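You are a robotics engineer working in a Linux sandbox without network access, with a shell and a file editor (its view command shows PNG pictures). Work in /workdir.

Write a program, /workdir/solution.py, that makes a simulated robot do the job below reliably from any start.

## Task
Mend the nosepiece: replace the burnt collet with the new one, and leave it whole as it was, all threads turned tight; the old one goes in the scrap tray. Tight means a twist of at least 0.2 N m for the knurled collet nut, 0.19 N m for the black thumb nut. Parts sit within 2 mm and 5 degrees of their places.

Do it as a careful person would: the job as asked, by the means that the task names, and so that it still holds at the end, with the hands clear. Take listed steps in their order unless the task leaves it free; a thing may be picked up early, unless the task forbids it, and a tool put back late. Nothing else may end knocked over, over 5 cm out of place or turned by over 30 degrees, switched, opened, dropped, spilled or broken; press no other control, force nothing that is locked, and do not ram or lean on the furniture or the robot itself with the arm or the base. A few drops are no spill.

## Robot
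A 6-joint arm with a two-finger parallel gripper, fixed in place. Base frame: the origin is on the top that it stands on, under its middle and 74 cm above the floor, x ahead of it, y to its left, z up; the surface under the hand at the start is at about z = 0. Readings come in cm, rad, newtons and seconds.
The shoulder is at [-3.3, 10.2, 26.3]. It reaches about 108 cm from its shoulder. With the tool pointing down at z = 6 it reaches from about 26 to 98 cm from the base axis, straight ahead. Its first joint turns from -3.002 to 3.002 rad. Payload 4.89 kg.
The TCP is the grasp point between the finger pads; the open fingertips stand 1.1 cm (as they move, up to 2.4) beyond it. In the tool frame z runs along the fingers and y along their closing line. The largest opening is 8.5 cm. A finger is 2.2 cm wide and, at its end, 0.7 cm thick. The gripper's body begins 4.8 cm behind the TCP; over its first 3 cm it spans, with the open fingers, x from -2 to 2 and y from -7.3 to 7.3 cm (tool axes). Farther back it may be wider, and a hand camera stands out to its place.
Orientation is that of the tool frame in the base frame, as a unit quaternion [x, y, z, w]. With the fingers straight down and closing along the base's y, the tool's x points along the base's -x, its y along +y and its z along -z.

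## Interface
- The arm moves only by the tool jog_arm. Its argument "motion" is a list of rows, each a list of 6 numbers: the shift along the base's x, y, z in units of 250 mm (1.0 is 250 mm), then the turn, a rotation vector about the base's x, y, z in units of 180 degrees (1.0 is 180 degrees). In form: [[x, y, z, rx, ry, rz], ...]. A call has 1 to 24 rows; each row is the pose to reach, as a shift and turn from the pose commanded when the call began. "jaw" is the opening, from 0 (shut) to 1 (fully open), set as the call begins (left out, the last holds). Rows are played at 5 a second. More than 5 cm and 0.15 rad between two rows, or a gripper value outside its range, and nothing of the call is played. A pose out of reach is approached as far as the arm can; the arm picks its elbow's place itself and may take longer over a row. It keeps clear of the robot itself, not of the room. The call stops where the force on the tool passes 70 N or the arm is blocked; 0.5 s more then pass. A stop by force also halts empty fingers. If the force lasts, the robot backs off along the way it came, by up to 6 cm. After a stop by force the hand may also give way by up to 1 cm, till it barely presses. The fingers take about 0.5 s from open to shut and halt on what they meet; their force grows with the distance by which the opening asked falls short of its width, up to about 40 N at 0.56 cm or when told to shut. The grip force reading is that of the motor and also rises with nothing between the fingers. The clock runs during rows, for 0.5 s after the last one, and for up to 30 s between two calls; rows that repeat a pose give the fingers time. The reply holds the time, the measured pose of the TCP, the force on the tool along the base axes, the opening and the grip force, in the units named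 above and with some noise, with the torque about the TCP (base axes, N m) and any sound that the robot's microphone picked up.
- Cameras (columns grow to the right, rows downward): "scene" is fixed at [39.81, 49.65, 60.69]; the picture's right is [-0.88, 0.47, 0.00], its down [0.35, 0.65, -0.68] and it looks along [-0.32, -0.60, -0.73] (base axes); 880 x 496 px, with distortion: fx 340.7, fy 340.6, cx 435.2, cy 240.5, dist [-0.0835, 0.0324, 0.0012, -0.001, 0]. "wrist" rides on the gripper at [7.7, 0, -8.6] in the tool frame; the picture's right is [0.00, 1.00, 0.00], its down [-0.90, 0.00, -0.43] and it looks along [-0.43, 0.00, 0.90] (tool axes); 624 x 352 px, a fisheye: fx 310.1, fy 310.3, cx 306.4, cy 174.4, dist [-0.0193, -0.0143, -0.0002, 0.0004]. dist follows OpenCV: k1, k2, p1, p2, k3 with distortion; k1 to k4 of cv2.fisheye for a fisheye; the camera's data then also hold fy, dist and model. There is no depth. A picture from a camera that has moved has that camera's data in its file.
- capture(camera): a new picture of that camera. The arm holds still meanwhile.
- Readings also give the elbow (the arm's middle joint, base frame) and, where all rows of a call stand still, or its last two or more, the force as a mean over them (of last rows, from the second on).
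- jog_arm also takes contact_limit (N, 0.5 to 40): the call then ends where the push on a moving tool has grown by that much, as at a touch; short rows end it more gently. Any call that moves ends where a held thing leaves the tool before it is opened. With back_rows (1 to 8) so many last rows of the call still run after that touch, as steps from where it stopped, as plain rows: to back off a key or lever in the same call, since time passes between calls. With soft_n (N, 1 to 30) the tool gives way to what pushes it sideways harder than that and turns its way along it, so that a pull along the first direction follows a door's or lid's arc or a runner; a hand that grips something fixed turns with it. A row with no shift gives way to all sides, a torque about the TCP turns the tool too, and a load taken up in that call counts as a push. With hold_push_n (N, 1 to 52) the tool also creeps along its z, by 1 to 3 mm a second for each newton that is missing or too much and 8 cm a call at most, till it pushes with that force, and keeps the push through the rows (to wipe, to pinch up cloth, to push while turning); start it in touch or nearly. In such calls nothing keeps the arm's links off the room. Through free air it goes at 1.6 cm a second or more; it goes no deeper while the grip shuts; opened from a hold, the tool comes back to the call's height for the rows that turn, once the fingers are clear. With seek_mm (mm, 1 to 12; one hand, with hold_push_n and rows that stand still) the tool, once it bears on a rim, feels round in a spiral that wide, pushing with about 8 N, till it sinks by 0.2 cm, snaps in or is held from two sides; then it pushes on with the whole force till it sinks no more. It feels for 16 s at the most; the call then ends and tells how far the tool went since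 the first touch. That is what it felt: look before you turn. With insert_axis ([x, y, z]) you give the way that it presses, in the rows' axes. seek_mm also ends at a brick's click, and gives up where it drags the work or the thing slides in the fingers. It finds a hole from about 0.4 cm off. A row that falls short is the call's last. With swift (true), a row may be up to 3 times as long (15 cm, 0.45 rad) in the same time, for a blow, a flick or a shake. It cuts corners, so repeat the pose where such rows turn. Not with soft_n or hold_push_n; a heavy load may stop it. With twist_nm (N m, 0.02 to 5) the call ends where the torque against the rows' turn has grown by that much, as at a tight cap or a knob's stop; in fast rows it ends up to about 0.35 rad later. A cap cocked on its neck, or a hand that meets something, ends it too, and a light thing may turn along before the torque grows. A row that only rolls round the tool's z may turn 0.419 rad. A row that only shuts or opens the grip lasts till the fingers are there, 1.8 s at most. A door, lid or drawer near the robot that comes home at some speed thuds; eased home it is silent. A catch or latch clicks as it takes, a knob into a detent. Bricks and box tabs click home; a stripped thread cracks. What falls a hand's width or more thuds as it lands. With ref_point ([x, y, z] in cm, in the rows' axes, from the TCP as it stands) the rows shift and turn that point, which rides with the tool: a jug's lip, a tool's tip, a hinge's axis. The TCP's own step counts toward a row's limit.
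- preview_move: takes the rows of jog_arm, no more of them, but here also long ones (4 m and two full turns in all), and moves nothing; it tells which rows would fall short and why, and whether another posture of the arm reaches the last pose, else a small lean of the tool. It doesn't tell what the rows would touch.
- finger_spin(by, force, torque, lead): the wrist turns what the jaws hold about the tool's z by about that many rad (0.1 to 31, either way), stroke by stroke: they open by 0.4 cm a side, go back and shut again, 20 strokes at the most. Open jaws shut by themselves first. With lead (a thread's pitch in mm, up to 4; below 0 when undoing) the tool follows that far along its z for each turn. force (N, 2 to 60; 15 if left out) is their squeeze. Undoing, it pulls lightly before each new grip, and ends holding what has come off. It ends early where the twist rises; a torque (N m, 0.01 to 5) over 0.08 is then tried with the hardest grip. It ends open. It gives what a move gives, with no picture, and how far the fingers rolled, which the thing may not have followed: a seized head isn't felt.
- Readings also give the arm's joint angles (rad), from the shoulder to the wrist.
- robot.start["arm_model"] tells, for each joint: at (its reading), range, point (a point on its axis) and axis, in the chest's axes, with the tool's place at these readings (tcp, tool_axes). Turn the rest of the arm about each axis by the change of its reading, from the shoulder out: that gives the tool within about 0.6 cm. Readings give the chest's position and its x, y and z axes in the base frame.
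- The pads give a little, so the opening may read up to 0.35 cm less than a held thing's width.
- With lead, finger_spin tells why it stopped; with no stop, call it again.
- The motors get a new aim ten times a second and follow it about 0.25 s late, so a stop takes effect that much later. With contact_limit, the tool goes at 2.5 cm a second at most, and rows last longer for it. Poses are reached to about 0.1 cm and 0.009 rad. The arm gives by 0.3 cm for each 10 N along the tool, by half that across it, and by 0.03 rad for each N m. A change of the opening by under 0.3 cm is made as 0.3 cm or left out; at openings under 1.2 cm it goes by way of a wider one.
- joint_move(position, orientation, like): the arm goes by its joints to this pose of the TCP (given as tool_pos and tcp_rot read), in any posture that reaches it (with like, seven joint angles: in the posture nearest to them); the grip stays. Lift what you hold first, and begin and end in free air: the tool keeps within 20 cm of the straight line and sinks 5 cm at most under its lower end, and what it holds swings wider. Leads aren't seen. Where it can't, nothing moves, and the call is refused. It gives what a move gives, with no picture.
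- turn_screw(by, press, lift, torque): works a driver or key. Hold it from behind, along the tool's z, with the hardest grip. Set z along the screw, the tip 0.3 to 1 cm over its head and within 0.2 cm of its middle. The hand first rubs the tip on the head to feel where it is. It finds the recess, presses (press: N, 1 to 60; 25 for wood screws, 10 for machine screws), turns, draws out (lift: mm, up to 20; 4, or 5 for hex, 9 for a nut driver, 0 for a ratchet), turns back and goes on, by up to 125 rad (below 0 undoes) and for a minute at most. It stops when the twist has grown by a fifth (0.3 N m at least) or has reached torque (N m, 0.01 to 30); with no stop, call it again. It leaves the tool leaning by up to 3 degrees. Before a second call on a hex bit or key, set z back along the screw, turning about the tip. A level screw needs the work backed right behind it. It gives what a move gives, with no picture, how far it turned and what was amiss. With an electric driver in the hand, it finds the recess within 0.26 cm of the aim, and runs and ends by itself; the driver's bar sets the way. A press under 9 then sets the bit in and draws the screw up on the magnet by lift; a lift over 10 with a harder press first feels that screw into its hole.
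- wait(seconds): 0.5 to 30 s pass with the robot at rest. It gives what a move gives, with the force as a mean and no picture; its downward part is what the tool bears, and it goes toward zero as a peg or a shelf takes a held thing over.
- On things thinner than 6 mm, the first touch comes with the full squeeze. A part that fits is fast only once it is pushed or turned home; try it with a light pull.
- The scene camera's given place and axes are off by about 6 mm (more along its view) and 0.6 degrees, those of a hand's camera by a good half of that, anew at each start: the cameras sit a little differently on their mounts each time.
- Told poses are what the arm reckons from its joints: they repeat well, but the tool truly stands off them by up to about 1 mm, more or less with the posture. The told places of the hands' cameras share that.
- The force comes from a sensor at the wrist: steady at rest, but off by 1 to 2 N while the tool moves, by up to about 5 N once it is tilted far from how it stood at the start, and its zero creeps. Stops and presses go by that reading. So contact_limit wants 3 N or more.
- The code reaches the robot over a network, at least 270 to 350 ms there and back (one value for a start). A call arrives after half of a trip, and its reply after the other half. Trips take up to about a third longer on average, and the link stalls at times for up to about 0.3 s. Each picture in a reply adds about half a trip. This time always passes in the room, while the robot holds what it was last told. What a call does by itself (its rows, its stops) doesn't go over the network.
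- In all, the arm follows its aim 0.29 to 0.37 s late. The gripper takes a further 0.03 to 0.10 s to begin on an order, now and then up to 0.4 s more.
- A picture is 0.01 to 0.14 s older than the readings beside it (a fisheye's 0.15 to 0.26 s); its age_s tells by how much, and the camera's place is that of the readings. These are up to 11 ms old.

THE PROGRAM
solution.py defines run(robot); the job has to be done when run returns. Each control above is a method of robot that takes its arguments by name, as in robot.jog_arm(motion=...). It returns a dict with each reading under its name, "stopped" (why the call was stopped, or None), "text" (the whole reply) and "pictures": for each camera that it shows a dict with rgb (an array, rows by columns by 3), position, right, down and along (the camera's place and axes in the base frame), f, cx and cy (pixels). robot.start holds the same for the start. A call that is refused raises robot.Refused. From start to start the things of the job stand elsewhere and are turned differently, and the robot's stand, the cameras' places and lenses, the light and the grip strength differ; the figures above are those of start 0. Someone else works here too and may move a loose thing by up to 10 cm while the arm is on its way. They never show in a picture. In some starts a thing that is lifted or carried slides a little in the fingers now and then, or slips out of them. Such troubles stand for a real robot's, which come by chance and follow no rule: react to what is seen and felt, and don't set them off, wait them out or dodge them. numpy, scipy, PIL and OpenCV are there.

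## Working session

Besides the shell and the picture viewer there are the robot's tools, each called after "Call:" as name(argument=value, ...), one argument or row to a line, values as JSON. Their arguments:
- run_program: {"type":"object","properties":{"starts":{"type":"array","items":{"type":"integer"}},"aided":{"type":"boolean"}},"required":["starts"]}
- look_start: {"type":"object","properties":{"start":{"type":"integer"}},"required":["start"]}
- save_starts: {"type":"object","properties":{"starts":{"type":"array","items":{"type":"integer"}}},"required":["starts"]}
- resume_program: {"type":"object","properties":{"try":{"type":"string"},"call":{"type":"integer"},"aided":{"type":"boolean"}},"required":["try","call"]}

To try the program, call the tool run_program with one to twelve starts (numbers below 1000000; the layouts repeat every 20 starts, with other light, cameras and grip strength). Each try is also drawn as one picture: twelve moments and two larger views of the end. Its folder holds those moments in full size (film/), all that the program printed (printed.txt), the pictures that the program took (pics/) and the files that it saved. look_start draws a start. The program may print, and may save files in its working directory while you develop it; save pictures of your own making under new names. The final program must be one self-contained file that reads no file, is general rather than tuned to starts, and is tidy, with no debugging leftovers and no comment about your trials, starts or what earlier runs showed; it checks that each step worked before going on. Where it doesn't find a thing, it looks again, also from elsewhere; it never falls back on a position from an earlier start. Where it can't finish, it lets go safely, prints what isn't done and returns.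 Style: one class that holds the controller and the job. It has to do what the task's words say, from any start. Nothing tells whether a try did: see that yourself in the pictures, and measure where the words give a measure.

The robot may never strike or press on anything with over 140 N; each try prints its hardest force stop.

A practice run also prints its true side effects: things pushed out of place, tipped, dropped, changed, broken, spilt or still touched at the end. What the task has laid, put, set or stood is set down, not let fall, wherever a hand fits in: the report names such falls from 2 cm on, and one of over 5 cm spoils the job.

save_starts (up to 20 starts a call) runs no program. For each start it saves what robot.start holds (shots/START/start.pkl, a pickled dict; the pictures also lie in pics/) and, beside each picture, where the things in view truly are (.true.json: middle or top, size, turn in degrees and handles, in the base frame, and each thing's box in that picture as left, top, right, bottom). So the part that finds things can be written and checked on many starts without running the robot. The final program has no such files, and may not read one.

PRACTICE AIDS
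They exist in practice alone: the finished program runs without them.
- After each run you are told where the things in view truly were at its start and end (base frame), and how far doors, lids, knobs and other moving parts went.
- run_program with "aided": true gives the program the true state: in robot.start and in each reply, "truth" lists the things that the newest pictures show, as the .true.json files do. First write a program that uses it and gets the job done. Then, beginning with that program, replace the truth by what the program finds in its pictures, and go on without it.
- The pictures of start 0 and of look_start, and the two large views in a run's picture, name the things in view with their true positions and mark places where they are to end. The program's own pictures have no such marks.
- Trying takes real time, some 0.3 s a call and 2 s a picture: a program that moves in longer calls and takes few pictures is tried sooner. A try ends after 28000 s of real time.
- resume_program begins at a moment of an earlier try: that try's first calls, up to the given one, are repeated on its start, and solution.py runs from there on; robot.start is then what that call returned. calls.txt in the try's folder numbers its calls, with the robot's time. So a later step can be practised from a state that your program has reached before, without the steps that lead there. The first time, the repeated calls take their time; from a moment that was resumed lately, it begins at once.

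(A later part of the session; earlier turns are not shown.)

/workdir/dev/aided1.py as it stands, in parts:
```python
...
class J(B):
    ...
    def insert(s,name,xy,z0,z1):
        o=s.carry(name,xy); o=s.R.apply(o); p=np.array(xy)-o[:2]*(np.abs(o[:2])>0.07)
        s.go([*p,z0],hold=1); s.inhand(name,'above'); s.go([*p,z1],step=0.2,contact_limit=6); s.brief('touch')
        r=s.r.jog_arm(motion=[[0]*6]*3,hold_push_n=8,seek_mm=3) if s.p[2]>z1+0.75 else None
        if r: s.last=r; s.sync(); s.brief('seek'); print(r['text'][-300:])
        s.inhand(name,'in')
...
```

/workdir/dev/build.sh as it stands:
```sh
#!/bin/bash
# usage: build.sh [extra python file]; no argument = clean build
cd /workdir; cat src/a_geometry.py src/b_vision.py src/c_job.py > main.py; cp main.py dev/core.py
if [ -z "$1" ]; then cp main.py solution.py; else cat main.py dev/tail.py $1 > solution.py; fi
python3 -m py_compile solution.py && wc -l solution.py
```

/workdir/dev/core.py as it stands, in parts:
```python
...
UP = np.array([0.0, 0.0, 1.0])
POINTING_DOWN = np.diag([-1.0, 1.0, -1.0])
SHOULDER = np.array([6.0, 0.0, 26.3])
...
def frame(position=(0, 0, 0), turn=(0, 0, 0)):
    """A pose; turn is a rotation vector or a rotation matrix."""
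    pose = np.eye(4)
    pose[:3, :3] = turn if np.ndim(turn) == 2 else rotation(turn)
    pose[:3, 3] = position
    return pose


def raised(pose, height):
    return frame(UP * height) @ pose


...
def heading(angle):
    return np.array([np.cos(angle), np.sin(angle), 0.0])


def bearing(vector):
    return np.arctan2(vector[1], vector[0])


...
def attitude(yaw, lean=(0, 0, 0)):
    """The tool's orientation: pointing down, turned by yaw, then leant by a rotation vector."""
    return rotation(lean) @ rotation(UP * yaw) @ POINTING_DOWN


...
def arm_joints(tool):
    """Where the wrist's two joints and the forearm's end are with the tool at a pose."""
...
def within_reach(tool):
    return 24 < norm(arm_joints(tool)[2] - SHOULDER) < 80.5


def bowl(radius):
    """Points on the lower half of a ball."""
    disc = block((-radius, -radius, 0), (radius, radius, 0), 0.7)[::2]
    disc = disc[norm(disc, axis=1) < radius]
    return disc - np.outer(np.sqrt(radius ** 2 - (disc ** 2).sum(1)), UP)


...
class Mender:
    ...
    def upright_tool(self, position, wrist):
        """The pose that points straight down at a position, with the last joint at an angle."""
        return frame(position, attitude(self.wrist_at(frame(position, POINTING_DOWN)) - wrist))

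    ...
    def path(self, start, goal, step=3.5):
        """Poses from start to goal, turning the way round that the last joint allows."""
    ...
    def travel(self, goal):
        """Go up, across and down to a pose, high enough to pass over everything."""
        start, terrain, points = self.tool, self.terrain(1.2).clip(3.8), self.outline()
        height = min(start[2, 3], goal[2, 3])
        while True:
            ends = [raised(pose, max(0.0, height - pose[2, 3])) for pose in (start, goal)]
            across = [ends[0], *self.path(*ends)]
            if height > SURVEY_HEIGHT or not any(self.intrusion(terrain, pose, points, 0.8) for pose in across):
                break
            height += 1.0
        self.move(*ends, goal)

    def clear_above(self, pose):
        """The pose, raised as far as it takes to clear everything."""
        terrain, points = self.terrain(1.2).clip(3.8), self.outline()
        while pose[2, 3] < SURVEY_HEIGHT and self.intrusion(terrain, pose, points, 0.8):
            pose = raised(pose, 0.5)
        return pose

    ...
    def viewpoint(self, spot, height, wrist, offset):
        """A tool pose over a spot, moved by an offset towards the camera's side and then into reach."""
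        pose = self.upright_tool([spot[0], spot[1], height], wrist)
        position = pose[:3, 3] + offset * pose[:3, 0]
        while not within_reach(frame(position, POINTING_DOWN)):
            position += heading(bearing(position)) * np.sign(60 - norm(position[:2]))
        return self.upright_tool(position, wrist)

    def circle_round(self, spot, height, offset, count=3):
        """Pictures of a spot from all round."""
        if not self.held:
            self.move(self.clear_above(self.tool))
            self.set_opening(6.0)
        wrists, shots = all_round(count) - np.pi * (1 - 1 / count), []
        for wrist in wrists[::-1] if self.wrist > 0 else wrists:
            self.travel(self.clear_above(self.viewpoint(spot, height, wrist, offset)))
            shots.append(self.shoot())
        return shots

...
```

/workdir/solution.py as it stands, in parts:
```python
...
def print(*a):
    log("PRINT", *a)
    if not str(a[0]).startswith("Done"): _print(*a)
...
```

View /workdir/viz/g.png

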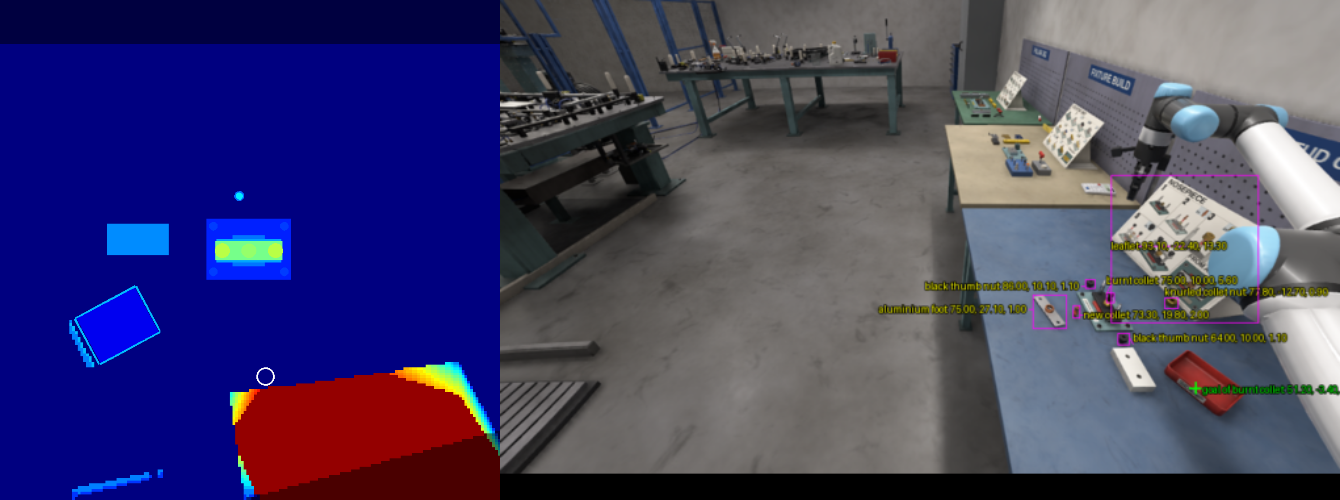

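```bash
cd /workdir && python3 - <<'E'
def rep(a,b):
    global s
    assert s.count(a)==1,(a,s.count(a))
    s=s.replace(a,b)
p='src/a_geometry.py'; s=open(p).read()
rep('''def bowl(radius):
''','''def into_reach(tool):
    """A tool pose, moved along its bearing as far as it takes to be within reach."""
    while not within_reach(tool):
        tool = frame(heading(bearing(tool[:3, 3])) * np.sign(60 - norm(tool[:2, 3]))) @ tool
    return tool


def bowl(radius):
''')
open(p,'w').write(s)
p='src/c_job.py'; s=open(p).read()
rep('''        position = pose[:3, 3] + offset * pose[:3, 0]
        while not within_reach(frame(position, POINTING_DOWN)):
            position += heading(bearing(position)) * np.sign(60 - norm(position[:2]))
        return self.upright_tool(position, wrist)
''','''        return self.upright_tool(into_reach(pose @ frame([offset, 0, 0]))[:3, 3], wrist)
''')
rep('''            self.travel(self.clear_above(self.viewpoint(spot, height, wrist, offset)))
''','''            raised_height = self.clear_above(self.viewpoint(spot, height, wrist, offset))[2, 3]
            self.travel(self.clear_above(self.viewpoint(spot, raised_height, wrist, offset)))
''')
rep('''            ends = [raised(pose, max(0.0, height - pose[2, 3])) for pose in (start, goal)]
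''','''            ends = [pose if height <= pose[2, 3] else into_reach(raised(pose, height - pose[2, 3]))
                    for pose in (start, goal)]
''')
open(p,'w').write(s)
E
dev/build.sh; awk 'length>120' solution.py
python3 - <<'E'
import sys; sys.path.insert(0,'/workdir/dev')
from core import *
# into_reach must end for every pose that travel or viewpoint can give it
rng=np.random.default_rng(0); bad=0
for _ in range(20000):
    b=rng.uniform(-np.pi,np.pi); lean=heading(rng.uniform(0,7))*rng.uniform(0,np.radians(56))
    t=frame(heading(b)*60+UP*rng.uniform(0,40),attitude(rng.uniform(0,7),lean))
    for d in (-1,0,1):
        if not within_reach(frame(heading(b)*d)@t): bad+=1; last=(np.degrees(b),t[:3,3],t[:3,2],norm(arm_joints(t)[2]-SHOULDER)); break
print(bad, bad and last)
bad=0
for b in np.linspace(-np.pi,np.pi,73):
    for z in (0,10,20,30,36,40):
        bad+=not all(within_reach(frame(heading(b)*r+z*UP,POINTING_DOWN)) for r in (59,60,61))
print('upright',bad)
E
```

```text
1423 solution.py
100 (np.float64(-167.67008073497868), array([-58.61605194, -12.81243362,  37.79100742]), array([ 0.81146712, -0.16101438, -0.56177885]), np.float64(84.82703623083252))
upright 0
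```

```bash
cd /workdir && ls && cat dev/build.sh && grep -n "into_reach" -r src && sed -n 1,260p src/a_geometry.py
```

```text
__pycache__
dev
main.py
pics
runs
shots
solution.py
src
start0
viz
#!/bin/bash
# usage: build.sh [extra python file]; no argument = clean build
cd /workdir; cat src/a_geometry.py src/b_vision.py src/c_job.py > main.py; cp main.py dev/core.py
if [ -z "$1" ]; then cp main.py solution.py; else cat main.py dev/tail.py $1 > solution.py; fi
python3 -m py_compile solution.py && wc -l solution.py
src/a_geometry.py:252:def into_reach(tool):
src/c_job.py:251:            ends = [pose if height <= pose[2, 3] else into_reach(raised(pose, height - pose[2, 3]))
src/c_job.py:282:        return self.upright_tool(into_reach(pose @ frame([offset, 0, 0]))[:3, 3], wrist)
"""Replace the burnt collet of a stud gun's nosepiece.

Things are found by fitting their shapes to the edges in the hand camera's pictures.
Lengths are in cm and angles in rad. A pose is a 4x4 matrix in the base frame.
"""
from contextlib import suppress
from itertools import product
from types import SimpleNamespace

import cv2
import numpy as np
from numpy.linalg import inv, norm
from scipy.spatial.transform import Rotation

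UP = np.array([0.0, 0.0, 1.0])
POINTING_DOWN = np.diag([-1.0, 1.0, -1.0])
SHOULDER = np.array([6.0, 0.0, 26.3])
FULL_OPENING = 8.5
EASY_REACH = 88.0
WRIST_LIMIT = 2.8
LEAN_LIMIT = np.radians(54)
SURVEY_HEIGHT = 34.0
MAP_SPAN, MAP_CELL = 45.0, 0.1
TALL = 12.0
GOOD_FIT = 0.4
TORQUE_AIM, TORQUE_SURE, TORQUE_LEAST = 0.35, 0.28, 0.23

# Colours as hue (degrees), its tolerance and the least saturation, in log-chroma.
HUES = {"bench": (-133, 26, 0.10), "teal": (180, 24, 0.07), "red": (5, 14, 0.45),
        "copper": (34, 22, 0.14), "brass": (76, 24, 0.16)}
BENCH_COLOUR = np.array([0.75, 0.86, 1.0])


# ---------------------------------------------------------------- poses and shapes

def rotation(vector):
    return cv2.Rodrigues(np.asarray(vector, float))[0]


def frame(position=(0, 0, 0), turn=(0, 0, 0)):
    """A pose; turn is a rotation vector or a rotation matrix."""
    pose = np.eye(4)
    pose[:3, :3] = turn if np.ndim(turn) == 2 else rotation(turn)
    pose[:3, 3] = position
    return pose


def raised(pose, height):
    return frame(UP * height) @ pose


def moved(pose, points):
    return np.asarray(points, float) @ pose[:3, :3].T + pose[:3, 3]


def unit(vectors):
    return vectors / (norm(vectors, axis=-1, keepdims=True) + 1e-12)


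def wrapped(angle):
    return (angle + np.pi) % (2 * np.pi) - np.pi


def heading(angle):
    return np.array([np.cos(angle), np.sin(angle), 0.0])


def bearing(vector):
    return np.arctan2(vector[1], vector[0])


def angle_between(a, b):
    return np.arctan2(norm(np.cross(a, b)), a @ b)


def swing(a, b):
    """The rotation vector of the shortest turn from direction a to direction b."""
    return unit(np.cross(a, b)) * angle_between(a, b)


def all_round(count):
    return np.arange(count) * 2 * np.pi / count


def attitude(yaw, lean=(0, 0, 0)):
    """The tool's orientation: pointing down, turned by yaw, then leant by a rotation vector."""
    return rotation(lean) @ rotation(UP * yaw) @ POINTING_DOWN


def yaw_and_lean(pose):
    lean = swing(-UP, pose[:3, 2])
    return bearing(-rotation(-lean) @ pose[:3, 0]), lean


def circle(radius, x=0.0, y=0.0):
    angles = all_round(32 if radius > 0.7 else 20)
    return np.c_[x + radius * np.cos(angles), y + radius * np.sin(angles)]


def oblong(x0, x1, y0, y1):
    return np.array([[x0, y0], [x1, y0], [x1, y1], [x0, y1]], float)


def chamfered(x, y, cut):
    half = np.array([[x, cut - y], [x, y - cut], [x - cut, y], [cut - x, y]])
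    return np.r_[half, -half]


def edge_rows(start, end, face_a, face_b, sharp):
    """Samples along one edge: point, direction, both faces' normals, sharpness."""
    count = max(1, round(norm(end - start) / 0.3))
    return [np.r_[start + (end - start) * (i + 0.5) / count, unit(end - start), face_a, face_b, sharp]
            for i in range(count)]


def solid(outline, z0, z1, taper=1.0, sharp=(True, True)):
    """A convex prism, narrowing by taper towards its top. Rims that aren't sharp show only in outline."""
    middle = outline.mean(0)
    low = np.c_[outline, np.full(len(outline), z0)]
    high = np.c_[middle + (outline - middle) * taper, np.full(len(outline), z1)]
    low_next, high_next = np.roll(low, -1, 0), np.roll(high, -1, 0)
    sides = unit(np.cross(low_next - low, high - low))
    edges = []
    for i, side in enumerate(sides):
        edges += edge_rows(low[i], high[i], sides[i - 1], side, len(outline) < 8)
        edges += edge_rows(low[i], low_next[i], side, -UP, sharp[0])
        edges += edge_rows(high[i], high_next[i], side, UP, sharp[1])
    planes = np.r_[np.c_[sides, -(sides * low).sum(1)], [[0, 0, -1, z0], [0, 0, 1, -z1]]]
    return np.array(edges), planes, np.r_[low, high]


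def mark(outline, z, facing=1):
    """The outline of a hole or a label on a level face."""
    ring = np.c_[outline, np.full(len(outline), z)]
    rows = [edge_rows(a, b, facing * UP, facing * UP, True) for a, b in zip(ring, np.roll(ring, -1, 0))]
    return np.vstack(rows), None, None


def shape_of(*pieces):
    """A shape made of solids and marks."""
    solids = [(planes, corners) for _, planes, corners in pieces if planes is not None]
    return SimpleNamespace(edges=np.vstack([edges for edges, _, _ in pieces]), solids=solids,
                           corners=np.vstack([corners for _, corners in solids]))


def joined(things):
    """One shape from (shape, pose) pairs."""
    pieces = []
    for shape, pose in things:
        edges = shape.edges.copy()
        edges[:, :12] = (edges[:, :12].reshape(-1, 3) @ pose[:3, :3].T).reshape(-1, 12)
        edges[:, :3] += pose[:3, 3]
        pieces.append((edges, None, None))
        pieces += [(edges[:0], planes @ inv(pose), moved(pose, corners)) for planes, corners in shape.solids]
    return shape_of(*pieces)


def middle_of(shape, pose):
    return moved(pose, (shape.corners.min(0) + shape.corners.max(0)) / 2)


def resting(shape, turn, spot):
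    """The pose in which a shape, so turned, stands on a spot with its middle over it."""
    pose = frame(turn=turn)
    offset = np.r_[middle_of(shape, pose)[:2], moved(pose, shape.corners)[:, 2].min()]
    return frame(spot - offset, turn)


def hidden(shape, points, eye):
    """Which of the points the shape's solids hide from the eye."""
    result = np.zeros(len(points), bool)
    for planes, _ in shape.solids:
        slope = (eye - points) @ planes[:, :3].T + 1e-12
        cut = -(points @ planes[:, :3].T + planes[:, 3] + 0.01) / slope
        result |= np.where(slope > 0, cut, 1).min(1) > np.where(slope < 0, cut, 0).max(1).clip(0)
    return result


# The stand's frame lies on the bench under the spindle, x through the legs, the label towards -y.
STAND = shape_of(
    solid(oblong(-7.55, 7.55, -5.74, 5.14), 0, 0.8, sharp=(False, True)),
    mark(oblong(-4.62, 4.62, -5.12, -3.67), 0.81),
    solid(oblong(-2.85, 2.85, -2.73, 2.73), 0.8, 1.8, sharp=(True, False)),
    solid(oblong(-5.77, 5.77, -2.07, 2.07), 1.85, 2.57),
    solid(circle(1.45), 2.57, 3.4), solid(circle(0.93), 3.4, 5.03), mark(circle(0.52), 5.03),
    *[solid(circle(0.62, x), 2.57, 6.6) for x in (-4.8, 4.8)],
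    *[solid(circle(0.33, x), 6.6, 8.23) for x in (-4.8, 4.8)],
    *[solid(circle(0.72, x, y), 0.8, 1.1, sharp=(False, False)) for x in (-6.38, 6.38) for y in (-4.4, 3.8)])
TRAY = shape_of(
    solid(oblong(-5.9, 5.9, -4.5, 4.5), 0, 0.4),
    *[solid(oblong(x, x + 0.3, -4.6, 4.6), 2.5, 3.0) for x in (-6.4, 6.1)],
    *[solid(oblong(-6.1, 6.1, y, y + 0.3), 2.5, 3.0) for y in (-4.85, 4.55)])
TRAY.edges = solid(chamfered(6.06, 4.6, 0.35), 0, 3.0, taper=1.06, sharp=(False, False))[0]
HOLDER = shape_of(solid(oblong(-5.5, 5.5, -2.8, 2.8), 0, 2.2))
COLLET = shape_of(solid(circle(0.46), 0, 1.43), solid(circle(0.85), 1.43, 1.75),
                  solid(circle(0.58), 1.75, 3.9, sharp=(True, False)),
                  solid(circle(0.58), 3.9, 4.0, taper=0.87, sharp=(False, True)), mark(circle(0.22), 4.0))
COLLET_NUT = shape_of(solid(circle(1.49), 0, 1.66, sharp=(True, False)),
                      solid(circle(1.49), 1.66, 1.8, taper=0.91, sharp=(False, True)),
                      mark(circle(0.63), 1.8), mark(circle(0.95), 0, facing=-1))
THUMB_NUT = shape_of(solid(circle(0.77), 0, 1.08), solid(circle(1.29), 1.08, 2.1, sharp=(True, False)),
                     solid(circle(1.29), 2.1, 2.2, taper=0.92, sharp=(False, True)),
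                     mark(circle(0.41), 2.2), mark(circle(0.41), 0, facing=-1))
FOOT = shape_of(solid(oblong(-6, 6, -1.69, 1.69), 0, 0.9), solid(circle(1.28), 0.9, 1.9), mark(circle(0.94), 1.9),
                mark(circle(0.94), 0, facing=-1),
                *[mark(circle(0.52, x), z, facing) for x in (-4.8, 4.8) for z, facing in ((0.9, 1), (0, -1))])


def tip_length(width):
    """How far the fingertips stand beyond the TCP at an opening."""
    return np.interp(width, [0, 1.2, 3.0, 4.5, 6.5, 8.5], [2.45, 2.48, 2.41, 2.24, 1.85, 1.13])


def block(low, high, spacing):
    """Points that fill a box."""
    axes = [np.linspace(a, b, int(abs(b - a) / spacing) + 2) for a, b in zip(low, high)]
    return np.stack(np.meshgrid(*axes), -1).reshape(-1, 3)


def finger_blocks(width):
    """Both fingers' pads and links as blocks of points, in the tool frame."""
    half, tip = width / 2, tip_length(width)
    finger = [block((-1.1, half, tip - 3.75), (1.1, half + 0.75, tip), 0.4),
              block((-0.9, half + 0.7, tip - 4.2), (0.9, half + 1.5, tip - 0.7), 0.8),
              block((-2, half, -4.2), (2, half + 3.1, tip - 4.2), 1.0),
              block((-2, 0, -9.3), (2, max(6.2, half + 3.1), -4.8), 1.4)]
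    return finger + [points * [1, -1, 1] for points in finger]


# The gripper's body, the wrist and the camera as points, in the tool frame.
BODY = np.vstack([*[np.c_[circle(4.0 if z > -16 else 5.0)[::2], np.full(16, z)] for z in np.arange(-6.3, -30, -2)],
                  block((-6, -2, -13), (-4, 2, -8.3), 1.5), block((6.4, -1.4, -11.6), (10.2, 1.4, -7.9), 1.2)])


def hand_points(width):
    return np.vstack([*finger_blocks(width), BODY])


def arm_joints(tool):
    """Where the wrist's two joints and the forearm's end are with the tool at a pose."""
    wrist = tool[:3, 3] - 24.2 * tool[:3, 2]
    offset = wrist - SHOULDER
    left = heading(bearing(offset) + np.arccos(min(1.0, 13.4 / norm(offset[:2]))))
    knuckle = wrist + 10.0 * unit(np.cross(left, tool[:3, 2]))
    return wrist, knuckle, knuckle - 12.7 * left


def within_reach(tool):
    return 24 < norm(arm_joints(tool)[2] - SHOULDER) < 80.5


def into_reach(tool):
    """A tool pose, moved along its bearing as far as it takes to be within reach."""
    while not within_reach(tool):
        tool = frame(heading(bearing(tool[:3, 3])) * np.sign(60 - norm(tool[:2, 3]))) @ tool
    return tool


def bowl(radius):
    """Points on the lower half of a ball."""
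```

```bash
cd /workdir && sed -n 260,420p src/a_geometry.py && sed -n 1,330p src/c_job.py
```

```text
    """Points on the lower half of a ball."""
    disc = block((-radius, -radius, 0), (radius, radius, 0), 0.7)[::2]
    disc = disc[norm(disc, axis=1) < radius]
    return disc - np.outer(np.sqrt(radius ** 2 - (disc ** 2).sum(1)), UP)


LINK_SKIN, FOREARM_CAP = bowl(5.5), bowl(8.8)


def arm_points(tool):
    """The underside of the wrist and of the forearm's end, as points in the base frame."""
    wrist, knuckle, forearm = arm_joints(tool)
    spine = np.vstack([np.linspace(a, b, 4) for a, b in (
        (wrist, knuckle), (knuckle, forearm), (forearm, forearm + 15 * unit(SHOULDER + 20 * UP - forearm)))])
    return np.vstack([*(spine[:, None] + LINK_SKIN), forearm + FOREARM_CAP])


# ---------------------------------------------------------------- the things of the job

FLAT = [rotation(UP * yaw) for yaw in all_round(24)[:12]]
LYING = [rotation(UP * yaw) @ rotation([0, np.pi / 2, 0]) for yaw in all_round(10)]
ROUND_TURNS = [np.eye(3), rotation([np.pi, 0, 0]), *LYING]
FOOT_TURNS = [flat @ rotation([roll, 0, 0]) for flat in FLAT for roll in np.radians([0, 100, 180, 260])]
ANYWHERE = (-np.inf, np.inf)
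COLLET_RINGS = [(1.2, (1.9, 3.95), (1.85, np.inf)), (1.7, (1.3, 1.9), ANYWHERE), (0.92, (0.05, 1.3), (-np.inf, 1.33))]
NUDGES = [np.zeros(3)] + [heading(angle + 9 * radius) * radius for radius, count in ((0.07, 6), (0.15, 9))
                          for angle in all_round(count)]


def make_thing(name, shape, paint, turns=FLAT, **more):
    """A thing to look for. pose is None while it is lost, and last is the place to search from.

    least is the score that a fit needs; round things show few of their edges.
    """
    return SimpleNamespace(name=name, shape=shape, paint=paint, turns=turns, pose=None, last=None,
                           least=0.75 * GOOD_FIT if turns is ROUND_TURNS else GOOD_FIT, **more)


def make_part(name, shape, paint, **measures):
    """A part of the nosepiece, its own z upwards from its underside.

    seat is its place on the stand and berth its place on the bench, both in the stand's frame.
    It is gripped width wide on a band of heights, with the fingertips at pinch. rings are where it is
    round, from the top down: each a width, a band, and the heights that the fingers must keep between.
    Lowered onto the stand off its axis, it meets a rim at that height; it is in once it is lower
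    than caught. lead is the pitch of its thread.
    """
    usual = {"lead": 0.0, "rings": [(measures["width"], measures["band"], ANYWHERE)]}
    return make_thing(name, shape, paint, FOOT_TURNS if shape is FOOT else ROUND_TURNS,
                      mounted=False, misses=[], **{**usual, **measures})


def tilt_of(pose):
    return angle_between(pose[:3, 2], UP)


def pitch_of(grip):
    """How far a part's axis is off pointing back along the tool; grip is its pose in the tool frame."""
    return angle_between(grip[:3, 2], -UP)


def upward_of(grip):
    """The direction in the tool frame to turn upwards when the part is set down, as near upright as can be."""
    pitch = pitch_of(grip)
    lean = next(pitch - tilt for tilt in (0, np.pi / 2, np.pi) if pitch - tilt < LEAN_LIMIT)
    return rotation(unit(swing(-UP, grip[:3, 2])) * lean) @ -UP


class Mender:
    """The controller and the job.

    A step that goes wrong and can be taken again raises InterruptedError; one that can't, RuntimeError.
    """

    def __init__(self, robot):
        self.robot, self.state = robot, robot.start
        self.troubles = (InterruptedError, RuntimeError, robot.Refused)
        self.mount, self.bench = np.eye(4), None
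        self.stand = self.map_centre = self.ground = self.inland = None
        self.held = self.grip = self.held_width = None
        self.rest_force = 0.0
        self.thumb_nuts = [
            make_part(f"{name} thumb nut", THUMB_NUT, "black", seat=(4.8 * side, 0, 7.5), berth=(11 * side, 0, 0),
                      width=2.6, band=(1.1, 2.2), pinch=0.75, rim=8.23, caught=8.6, lead=0.125)
            for name, side in (("left", -1), ("right", 1))]
        self.foot = make_part("foot", FOOT, "metal", seat=(0, 0, 6.6), berth=(0, -17, 0), width=3.4, band=(0.05, 0.85),
                              pinch=0.15, rings=[(2.6, (1.0, 1.85), (1.0, np.inf))], rim=8.23, caught=7.0)
        self.collet_nut = make_part("collet nut", COLLET_NUT, "brass", seat=(0, 0, 4.2), berth=(0, -10, 0),
                                    width=3.0, band=(0.1, 1.65), pinch=0.45, rim=7.6, caught=4.9, lead=0.15)
        self.burnt, self.new = (
            make_part(f"{name} collet", COLLET, paint, seat=(0, 0, 3.6), berth=(8, -12, 0),
                      width=1.2, band=(1.9, 3.95), pinch=2.2, rings=COLLET_RINGS, rim=5.03, caught=4.0)
            for name, paint in (("burnt", "burnt"), ("new", "copper")))
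        self.tray, self.holder = make_thing("scrap tray", TRAY, "red"), make_thing("collet holder", HOLDER, "white")
        self.assembly = [*self.thumb_nuts, self.foot, self.collet_nut, self.burnt]

    # ------------------------------------------------------------ moving

    @property
    def tool(self):
        return frame(self.state["tool_pos"], Rotation.from_quat(self.state["tcp_rot"]).as_matrix())

    @property
    def wrist(self):
        return self.state["joint angles"][-1]

    @property
    def force(self):
        return self.state.get("mean force", self.state["contact_force"])[2]

    def wrist_at(self, pose):
        """The last joint's angle with the tool at a pose."""
        def roll(tool):
            outward = np.subtract(*arm_joints(tool)[:2])
            return np.arctan2(outward @ tool[:3, 1], -outward @ tool[:3, 0])
        return wrapped(self.wrist + roll(pose) - roll(self.tool))

    def can_take(self, pose):
        return abs(self.wrist_at(pose)) < WRIST_LIMIT and within_reach(pose)

    def upright_tool(self, position, wrist):
        """The pose that points straight down at a position, with the last joint at an angle."""
        return frame(position, attitude(self.wrist_at(frame(position, POINTING_DOWN)) - wrist))

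    def jog(self, rows, **options):
        """Play rows (cm and rad); tells whether they ran to their end."""
        motion = (np.array(rows, float) / [25, 25, 25, np.pi, np.pi, np.pi]).tolist()
        self.state = self.robot.jog_arm(motion=motion, **options)
        if self.held and self.state["gripper_width"] < 0.5 * self.held_width:
            part, self.held = self.held, None
            part.pose, part.last, part.mounted = None, self.tool[:3, 3], False
            raise InterruptedError(f"the {part.name} slipped out of the fingers")
        return not self.state["stopped"]

    def follow(self, poses, **options):
        """Take the tool through poses; tells whether it got to their end."""
        origin = self.tool
        for first in range(0, len(poses), 20):
            chunk = poses[first:first + 20]
            turns = Rotation.from_matrix([pose[:3, :3] @ origin[:3, :3].T for pose in chunk]).as_rotvec()
            played = self.jog(np.c_[[pose[:3, 3] - origin[:3, 3] for pose in chunk], turns], **options)
            origin = chunk[-1]
            if not played or norm(self.tool[:3, 3] - origin[:3, 3]) > 2.0:
                return False
        return True

    def path(self, start, goal, step=3.5):
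        """Poses from start to goal, turning the way round that the last joint allows."""
        (yaw, lean), (end_yaw, end_lean) = yaw_and_lean(start), yaw_and_lean(goal)
        unwound = self.wrist_at(start) - self.wrist_at(goal)
        turn, shift = unwound + wrapped(end_yaw - yaw - unwound), goal[:3, 3] - start[:3, 3]
        count = int(max(norm(shift) / step, (abs(turn) + norm(end_lean - lean)) / 0.14)) + 1
        return [frame(start[:3, 3] + share * shift, attitude(yaw + share * turn, lean + share * (end_lean - lean)))
                for share in np.arange(1, count + 1) / count]

    def move(self, *goals):
        """Go straight to each pose in turn."""
        legs = [self.path(start, goal) for start, goal in zip((self.tool, *goals), goals)]
        if not self.follow(sum(legs, []) + [goals[-1]]):
            raise InterruptedError(f"the arm did not get there ({self.state['stopped'] or 'out of reach'})")

    def settle(self, goal):
        """Move to a pose and correct what is left over."""
        for _ in range(4):
            self.move(goal)
            error = inv(goal) @ self.tool
            if norm(error[:2, 3]) < 0.025 and Rotation.from_matrix(error[:3, :3]).magnitude() < 0.005:
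                return
        if norm(error[:3, 3]) > 0.5:
            raise InterruptedError("the arm fell short of its aim")

    def feel(self, rise, limit, step=0.2):
        """Move straight up or down till the force grows by limit; tells whether it did."""
        return not self.follow(self.path(self.tool, raised(self.tool, rise), step), contact_limit=limit)

    def shift(self, rise):
        """Raise the commanded pose and hold it long enough to read the force."""
        self.jog([[0, 0, rise, 0, 0, 0]] * 3)

    def roll(self, angle, lead=0.0, step=0.41, **options):
        """Turn the upright tool about its axis, anticlockwise from above, rising by lead for each turn."""
        count = int(abs(angle) / step) + 1
        shares = [*np.arange(1, count + 1) / count, 1, 1]
        return self.jog([[0, 0, share * angle * lead / (2 * np.pi), 0, 0, share * angle] for share in shares],
                        **options)

    def set_opening(self, width):
        self.jog([np.zeros(6)], jaw=min(1.0, width / FULL_OPENING))

    def close_on(self, part, width):
        self.set_opening(0.0)
        if not -0.4 < self.state["gripper_width"] - width < 0.16:
            self.set_opening(width + 1.2)
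            part.mounted = False
            raise InterruptedError(f"the fingers did not close on the {part.name}")

    def hold(self, part, grip):
        self.held, self.grip, self.held_width = part, grip, self.state["gripper_width"]

    def release(self):
        part, self.held = self.held, None
        part.pose = self.tool @ self.grip
        self.set_opening(self.held_width + 1.1)

    # ------------------------------------------------------------ keeping clear

    def things(self, without=None):
        """Shapes and poses of all known things that aren't in the hand."""
        return [(STAND, self.stand)] + [
            (thing.shape, thing.pose) for thing in (*self.assembly, self.new, self.tray, self.holder)
            if thing.pose is not None and thing is not without and thing is not self.held]

    def is_near(self, part, shape, pose, gap):
        """Whether a part reaches to within a gap of a shape's footprint."""
        points = moved(inv(pose) @ part.pose, part.shape.corners)[:, :2]
        return (abs(points) < abs(shape.corners[:, :2]).max(0) + gap).all(1).any()

    def cells(self, points):
        """Columns and rows of points in the maps."""
        index = (points[..., :2] - self.map_centre[:2] + MAP_SPAN) / MAP_CELL
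        return index.round().clip(0, 2 * MAP_SPAN / MAP_CELL).astype(np.int32)

    def at(self, chart, points):
        cells = self.cells(points)
        return chart[cells[..., 1], cells[..., 0]]

    def shun(self, spot, height, radius=2.0):
        """Note in the map that something stands round a spot."""
        patch = cv2.circle(np.zeros_like(self.ground), self.cells(spot).tolist(), round(radius / MAP_CELL), height, -1)
        self.ground = np.maximum(self.ground, patch)

    def note(self, thing, pose):
        """Take a thing's pose as known, and strike it from the map of unknown things."""
        thing.pose, outline = pose, cv2.convexHull(self.cells(moved(pose, thing.shape.corners)))
        cv2.fillConvexPoly(self.ground, outline, 0)
        cv2.polylines(self.ground, [outline], True, 0, round(1.8 / MAP_CELL))

    def terrain(self, margin, without=None):
        """A map of the height of everything on the bench, widened by a margin."""
        heights = np.zeros_like(self.ground)
        solids = [moved(pose, corners) for shape, pose in self.things(without) for _, corners in shape.solids]
        for corners in sorted(solids, key=lambda points: points[:, 2].max()):
            cv2.fillConvexPoly(heights, cv2.convexHull(self.cells(corners)), float(corners[:, 2].max()))
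        size = 2 * round(margin / MAP_CELL) + 1
        return cv2.dilate(np.maximum(heights, self.ground), cv2.getStructuringElement(cv2.MORPH_ELLIPSE, (size, size)))

    def intrusion(self, terrain, tool, points, gap):
        """How much points that ride with the tool, and the arm if it leans, come closer to the terrain than a gap."""
        points = moved(tool, points)
        hand = (self.at(terrain, points) + gap - points[:, 2]).clip(0, 1).sum()
        if tool[2, 2] < -0.95:
            return hand
        points = arm_points(tool)
        return np.inf if (self.at(terrain, points) + gap > points[:, 2]).any() else hand

    def outline(self):
        """The hand and what it holds, with room for that to slide, as points in the tool frame."""
        points = [hand_points(self.state["gripper_width"])]
        if self.held:
            points += [moved(raised(self.grip, slide), self.held.shape.edges[::3, :3]) for slide in (0.0, 1.2)]
        return np.vstack(points)

    def travel(self, goal):
        """Go up, across and down to a pose, high enough to pass over everything."""
        start, terrain, points = self.tool, self.terrain(1.2).clip(3.8), self.outline()
        height = min(start[2, 3], goal[2, 3])
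        while True:
            ends = [pose if height <= pose[2, 3] else into_reach(raised(pose, height - pose[2, 3]))
                    for pose in (start, goal)]
            across = [ends[0], *self.path(*ends)]
            if height > SURVEY_HEIGHT or not any(self.intrusion(terrain, pose, points, 0.8) for pose in across):
                break
            height += 1.0
        self.move(*ends, goal)

    def clear_above(self, pose):
        """The pose, raised as far as it takes to clear everything."""
        terrain, points = self.terrain(1.2).clip(3.8), self.outline()
        while pose[2, 3] < SURVEY_HEIGHT and self.intrusion(terrain, pose, points, 0.8):
            pose = raised(pose, 0.5)
        return pose

    # ------------------------------------------------------------ looking

    def shoot(self):
        """A picture from the hand, and what stands in its way."""
        picture = self.robot.capture(camera="wrist")["pictures"]["wrist"]
        return picture, [moved(self.tool, points) for points in finger_blocks(self.state["gripper_width"])]

    def view(self, shot):
        return make_view(shot[0], self.mount, self.bench, shot[1])

    def look(self):
        return self.view(self.shoot())

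    def viewpoint(self, spot, height, wrist, offset):
        """A tool pose over a spot, moved by an offset towards the camera's side and then into reach."""
        pose = self.upright_tool([spot[0], spot[1], height], wrist)
        return self.upright_tool(into_reach(pose @ frame([offset, 0, 0]))[:3, 3], wrist)

    def circle_round(self, spot, height, offset, count=3):
        """Pictures of a spot from all round."""
        if not self.held:
            self.move(self.clear_above(self.tool))
            self.set_opening(6.0)
        wrists, shots = all_round(count) - np.pi * (1 - 1 / count), []
        for wrist in wrists[::-1] if self.wrist > 0 else wrists:
            raised_height = self.clear_above(self.viewpoint(spot, height, wrist, offset))[2, 3]
            self.travel(self.clear_above(self.viewpoint(spot, raised_height, wrist, offset)))
            shots.append(self.shoot())
        return shots

    def find_stand(self):
        """Go over the likeliest places in turn till the hand camera makes out the stand."""
        grid = ground_grid(np.zeros(3), 100, 1.0, 0.8)
        untried = abs(norm(grid[..., :2], axis=2) - 65) < 33
        evidence, picture = np.zeros(untried.shape), self.robot.start["pictures"]["scene"]
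        whole = joined([(STAND, np.eye(4))] + [(part.shape, frame(part.seat)) for part in self.assembly])
        self.move(raised(self.tool, max(0.0, SURVEY_HEIGHT + 2 - self.tool[2, 3])))
        for _ in range(8):
            view = make_view(picture, np.eye(4), bench_colour(picture, np.eye(4), np.zeros(3), 100, 0.2))
            evidence = np.maximum(evidence, stand_evidence(view, grid))
            place = grid[untried][evidence[untried].argmax()]
            untried &= norm(grid - place, axis=2) > 12
            self.move(self.viewpoint(place, SURVEY_HEIGHT + 2, 0.0, 4.0))
            shot = self.shoot()
            self.bench = bench_colour(shot[0], self.mount, place, 30, 0.7)
            view = self.view(shot)
            rough = [pose for _, pose in guesses([view], STAND, "teal", FLAT, ground_grid(place, 25, 0.5))[:6]]
            poses = [pose @ frame([0, -0.3, 0], UP * yaw) @ frame([0, 0.3, 0]) for pose in rough for yaw in (0, np.pi)]
            score, self.stand = best_fit([view], whole, None, poses, (1, 1, 0.6, 0, 0, 0.15))
            if score > GOOD_FIT:
                self.stand[2, 3] = 0.0
                return whole, shot
            evidence = np.maximum(evidence, stand_evidence(view, grid))
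            picture = self.robot.capture(camera="scene")["pictures"]["scene"]
        raise RuntimeError("the nosepiece is nowhere to be seen")

    def calibrate(self, whole, shots, reaches):
        """Fit the stand's pose and the camera's mount together."""
        self.stand, correction = adjust([self.view(shot) for shot in shots], whole, self.stand,
                                        (1, 1, 0.1, 0.001, 0.001, 0.1), reaches,
                                        mount_spread=(0.35, 0.35, 0.6, 0.007, 0.007, 0.007))
        self.mount = self.mount @ correction
        for part in self.assembly:
            part.pose, part.mounted = self.seat(part), True
```

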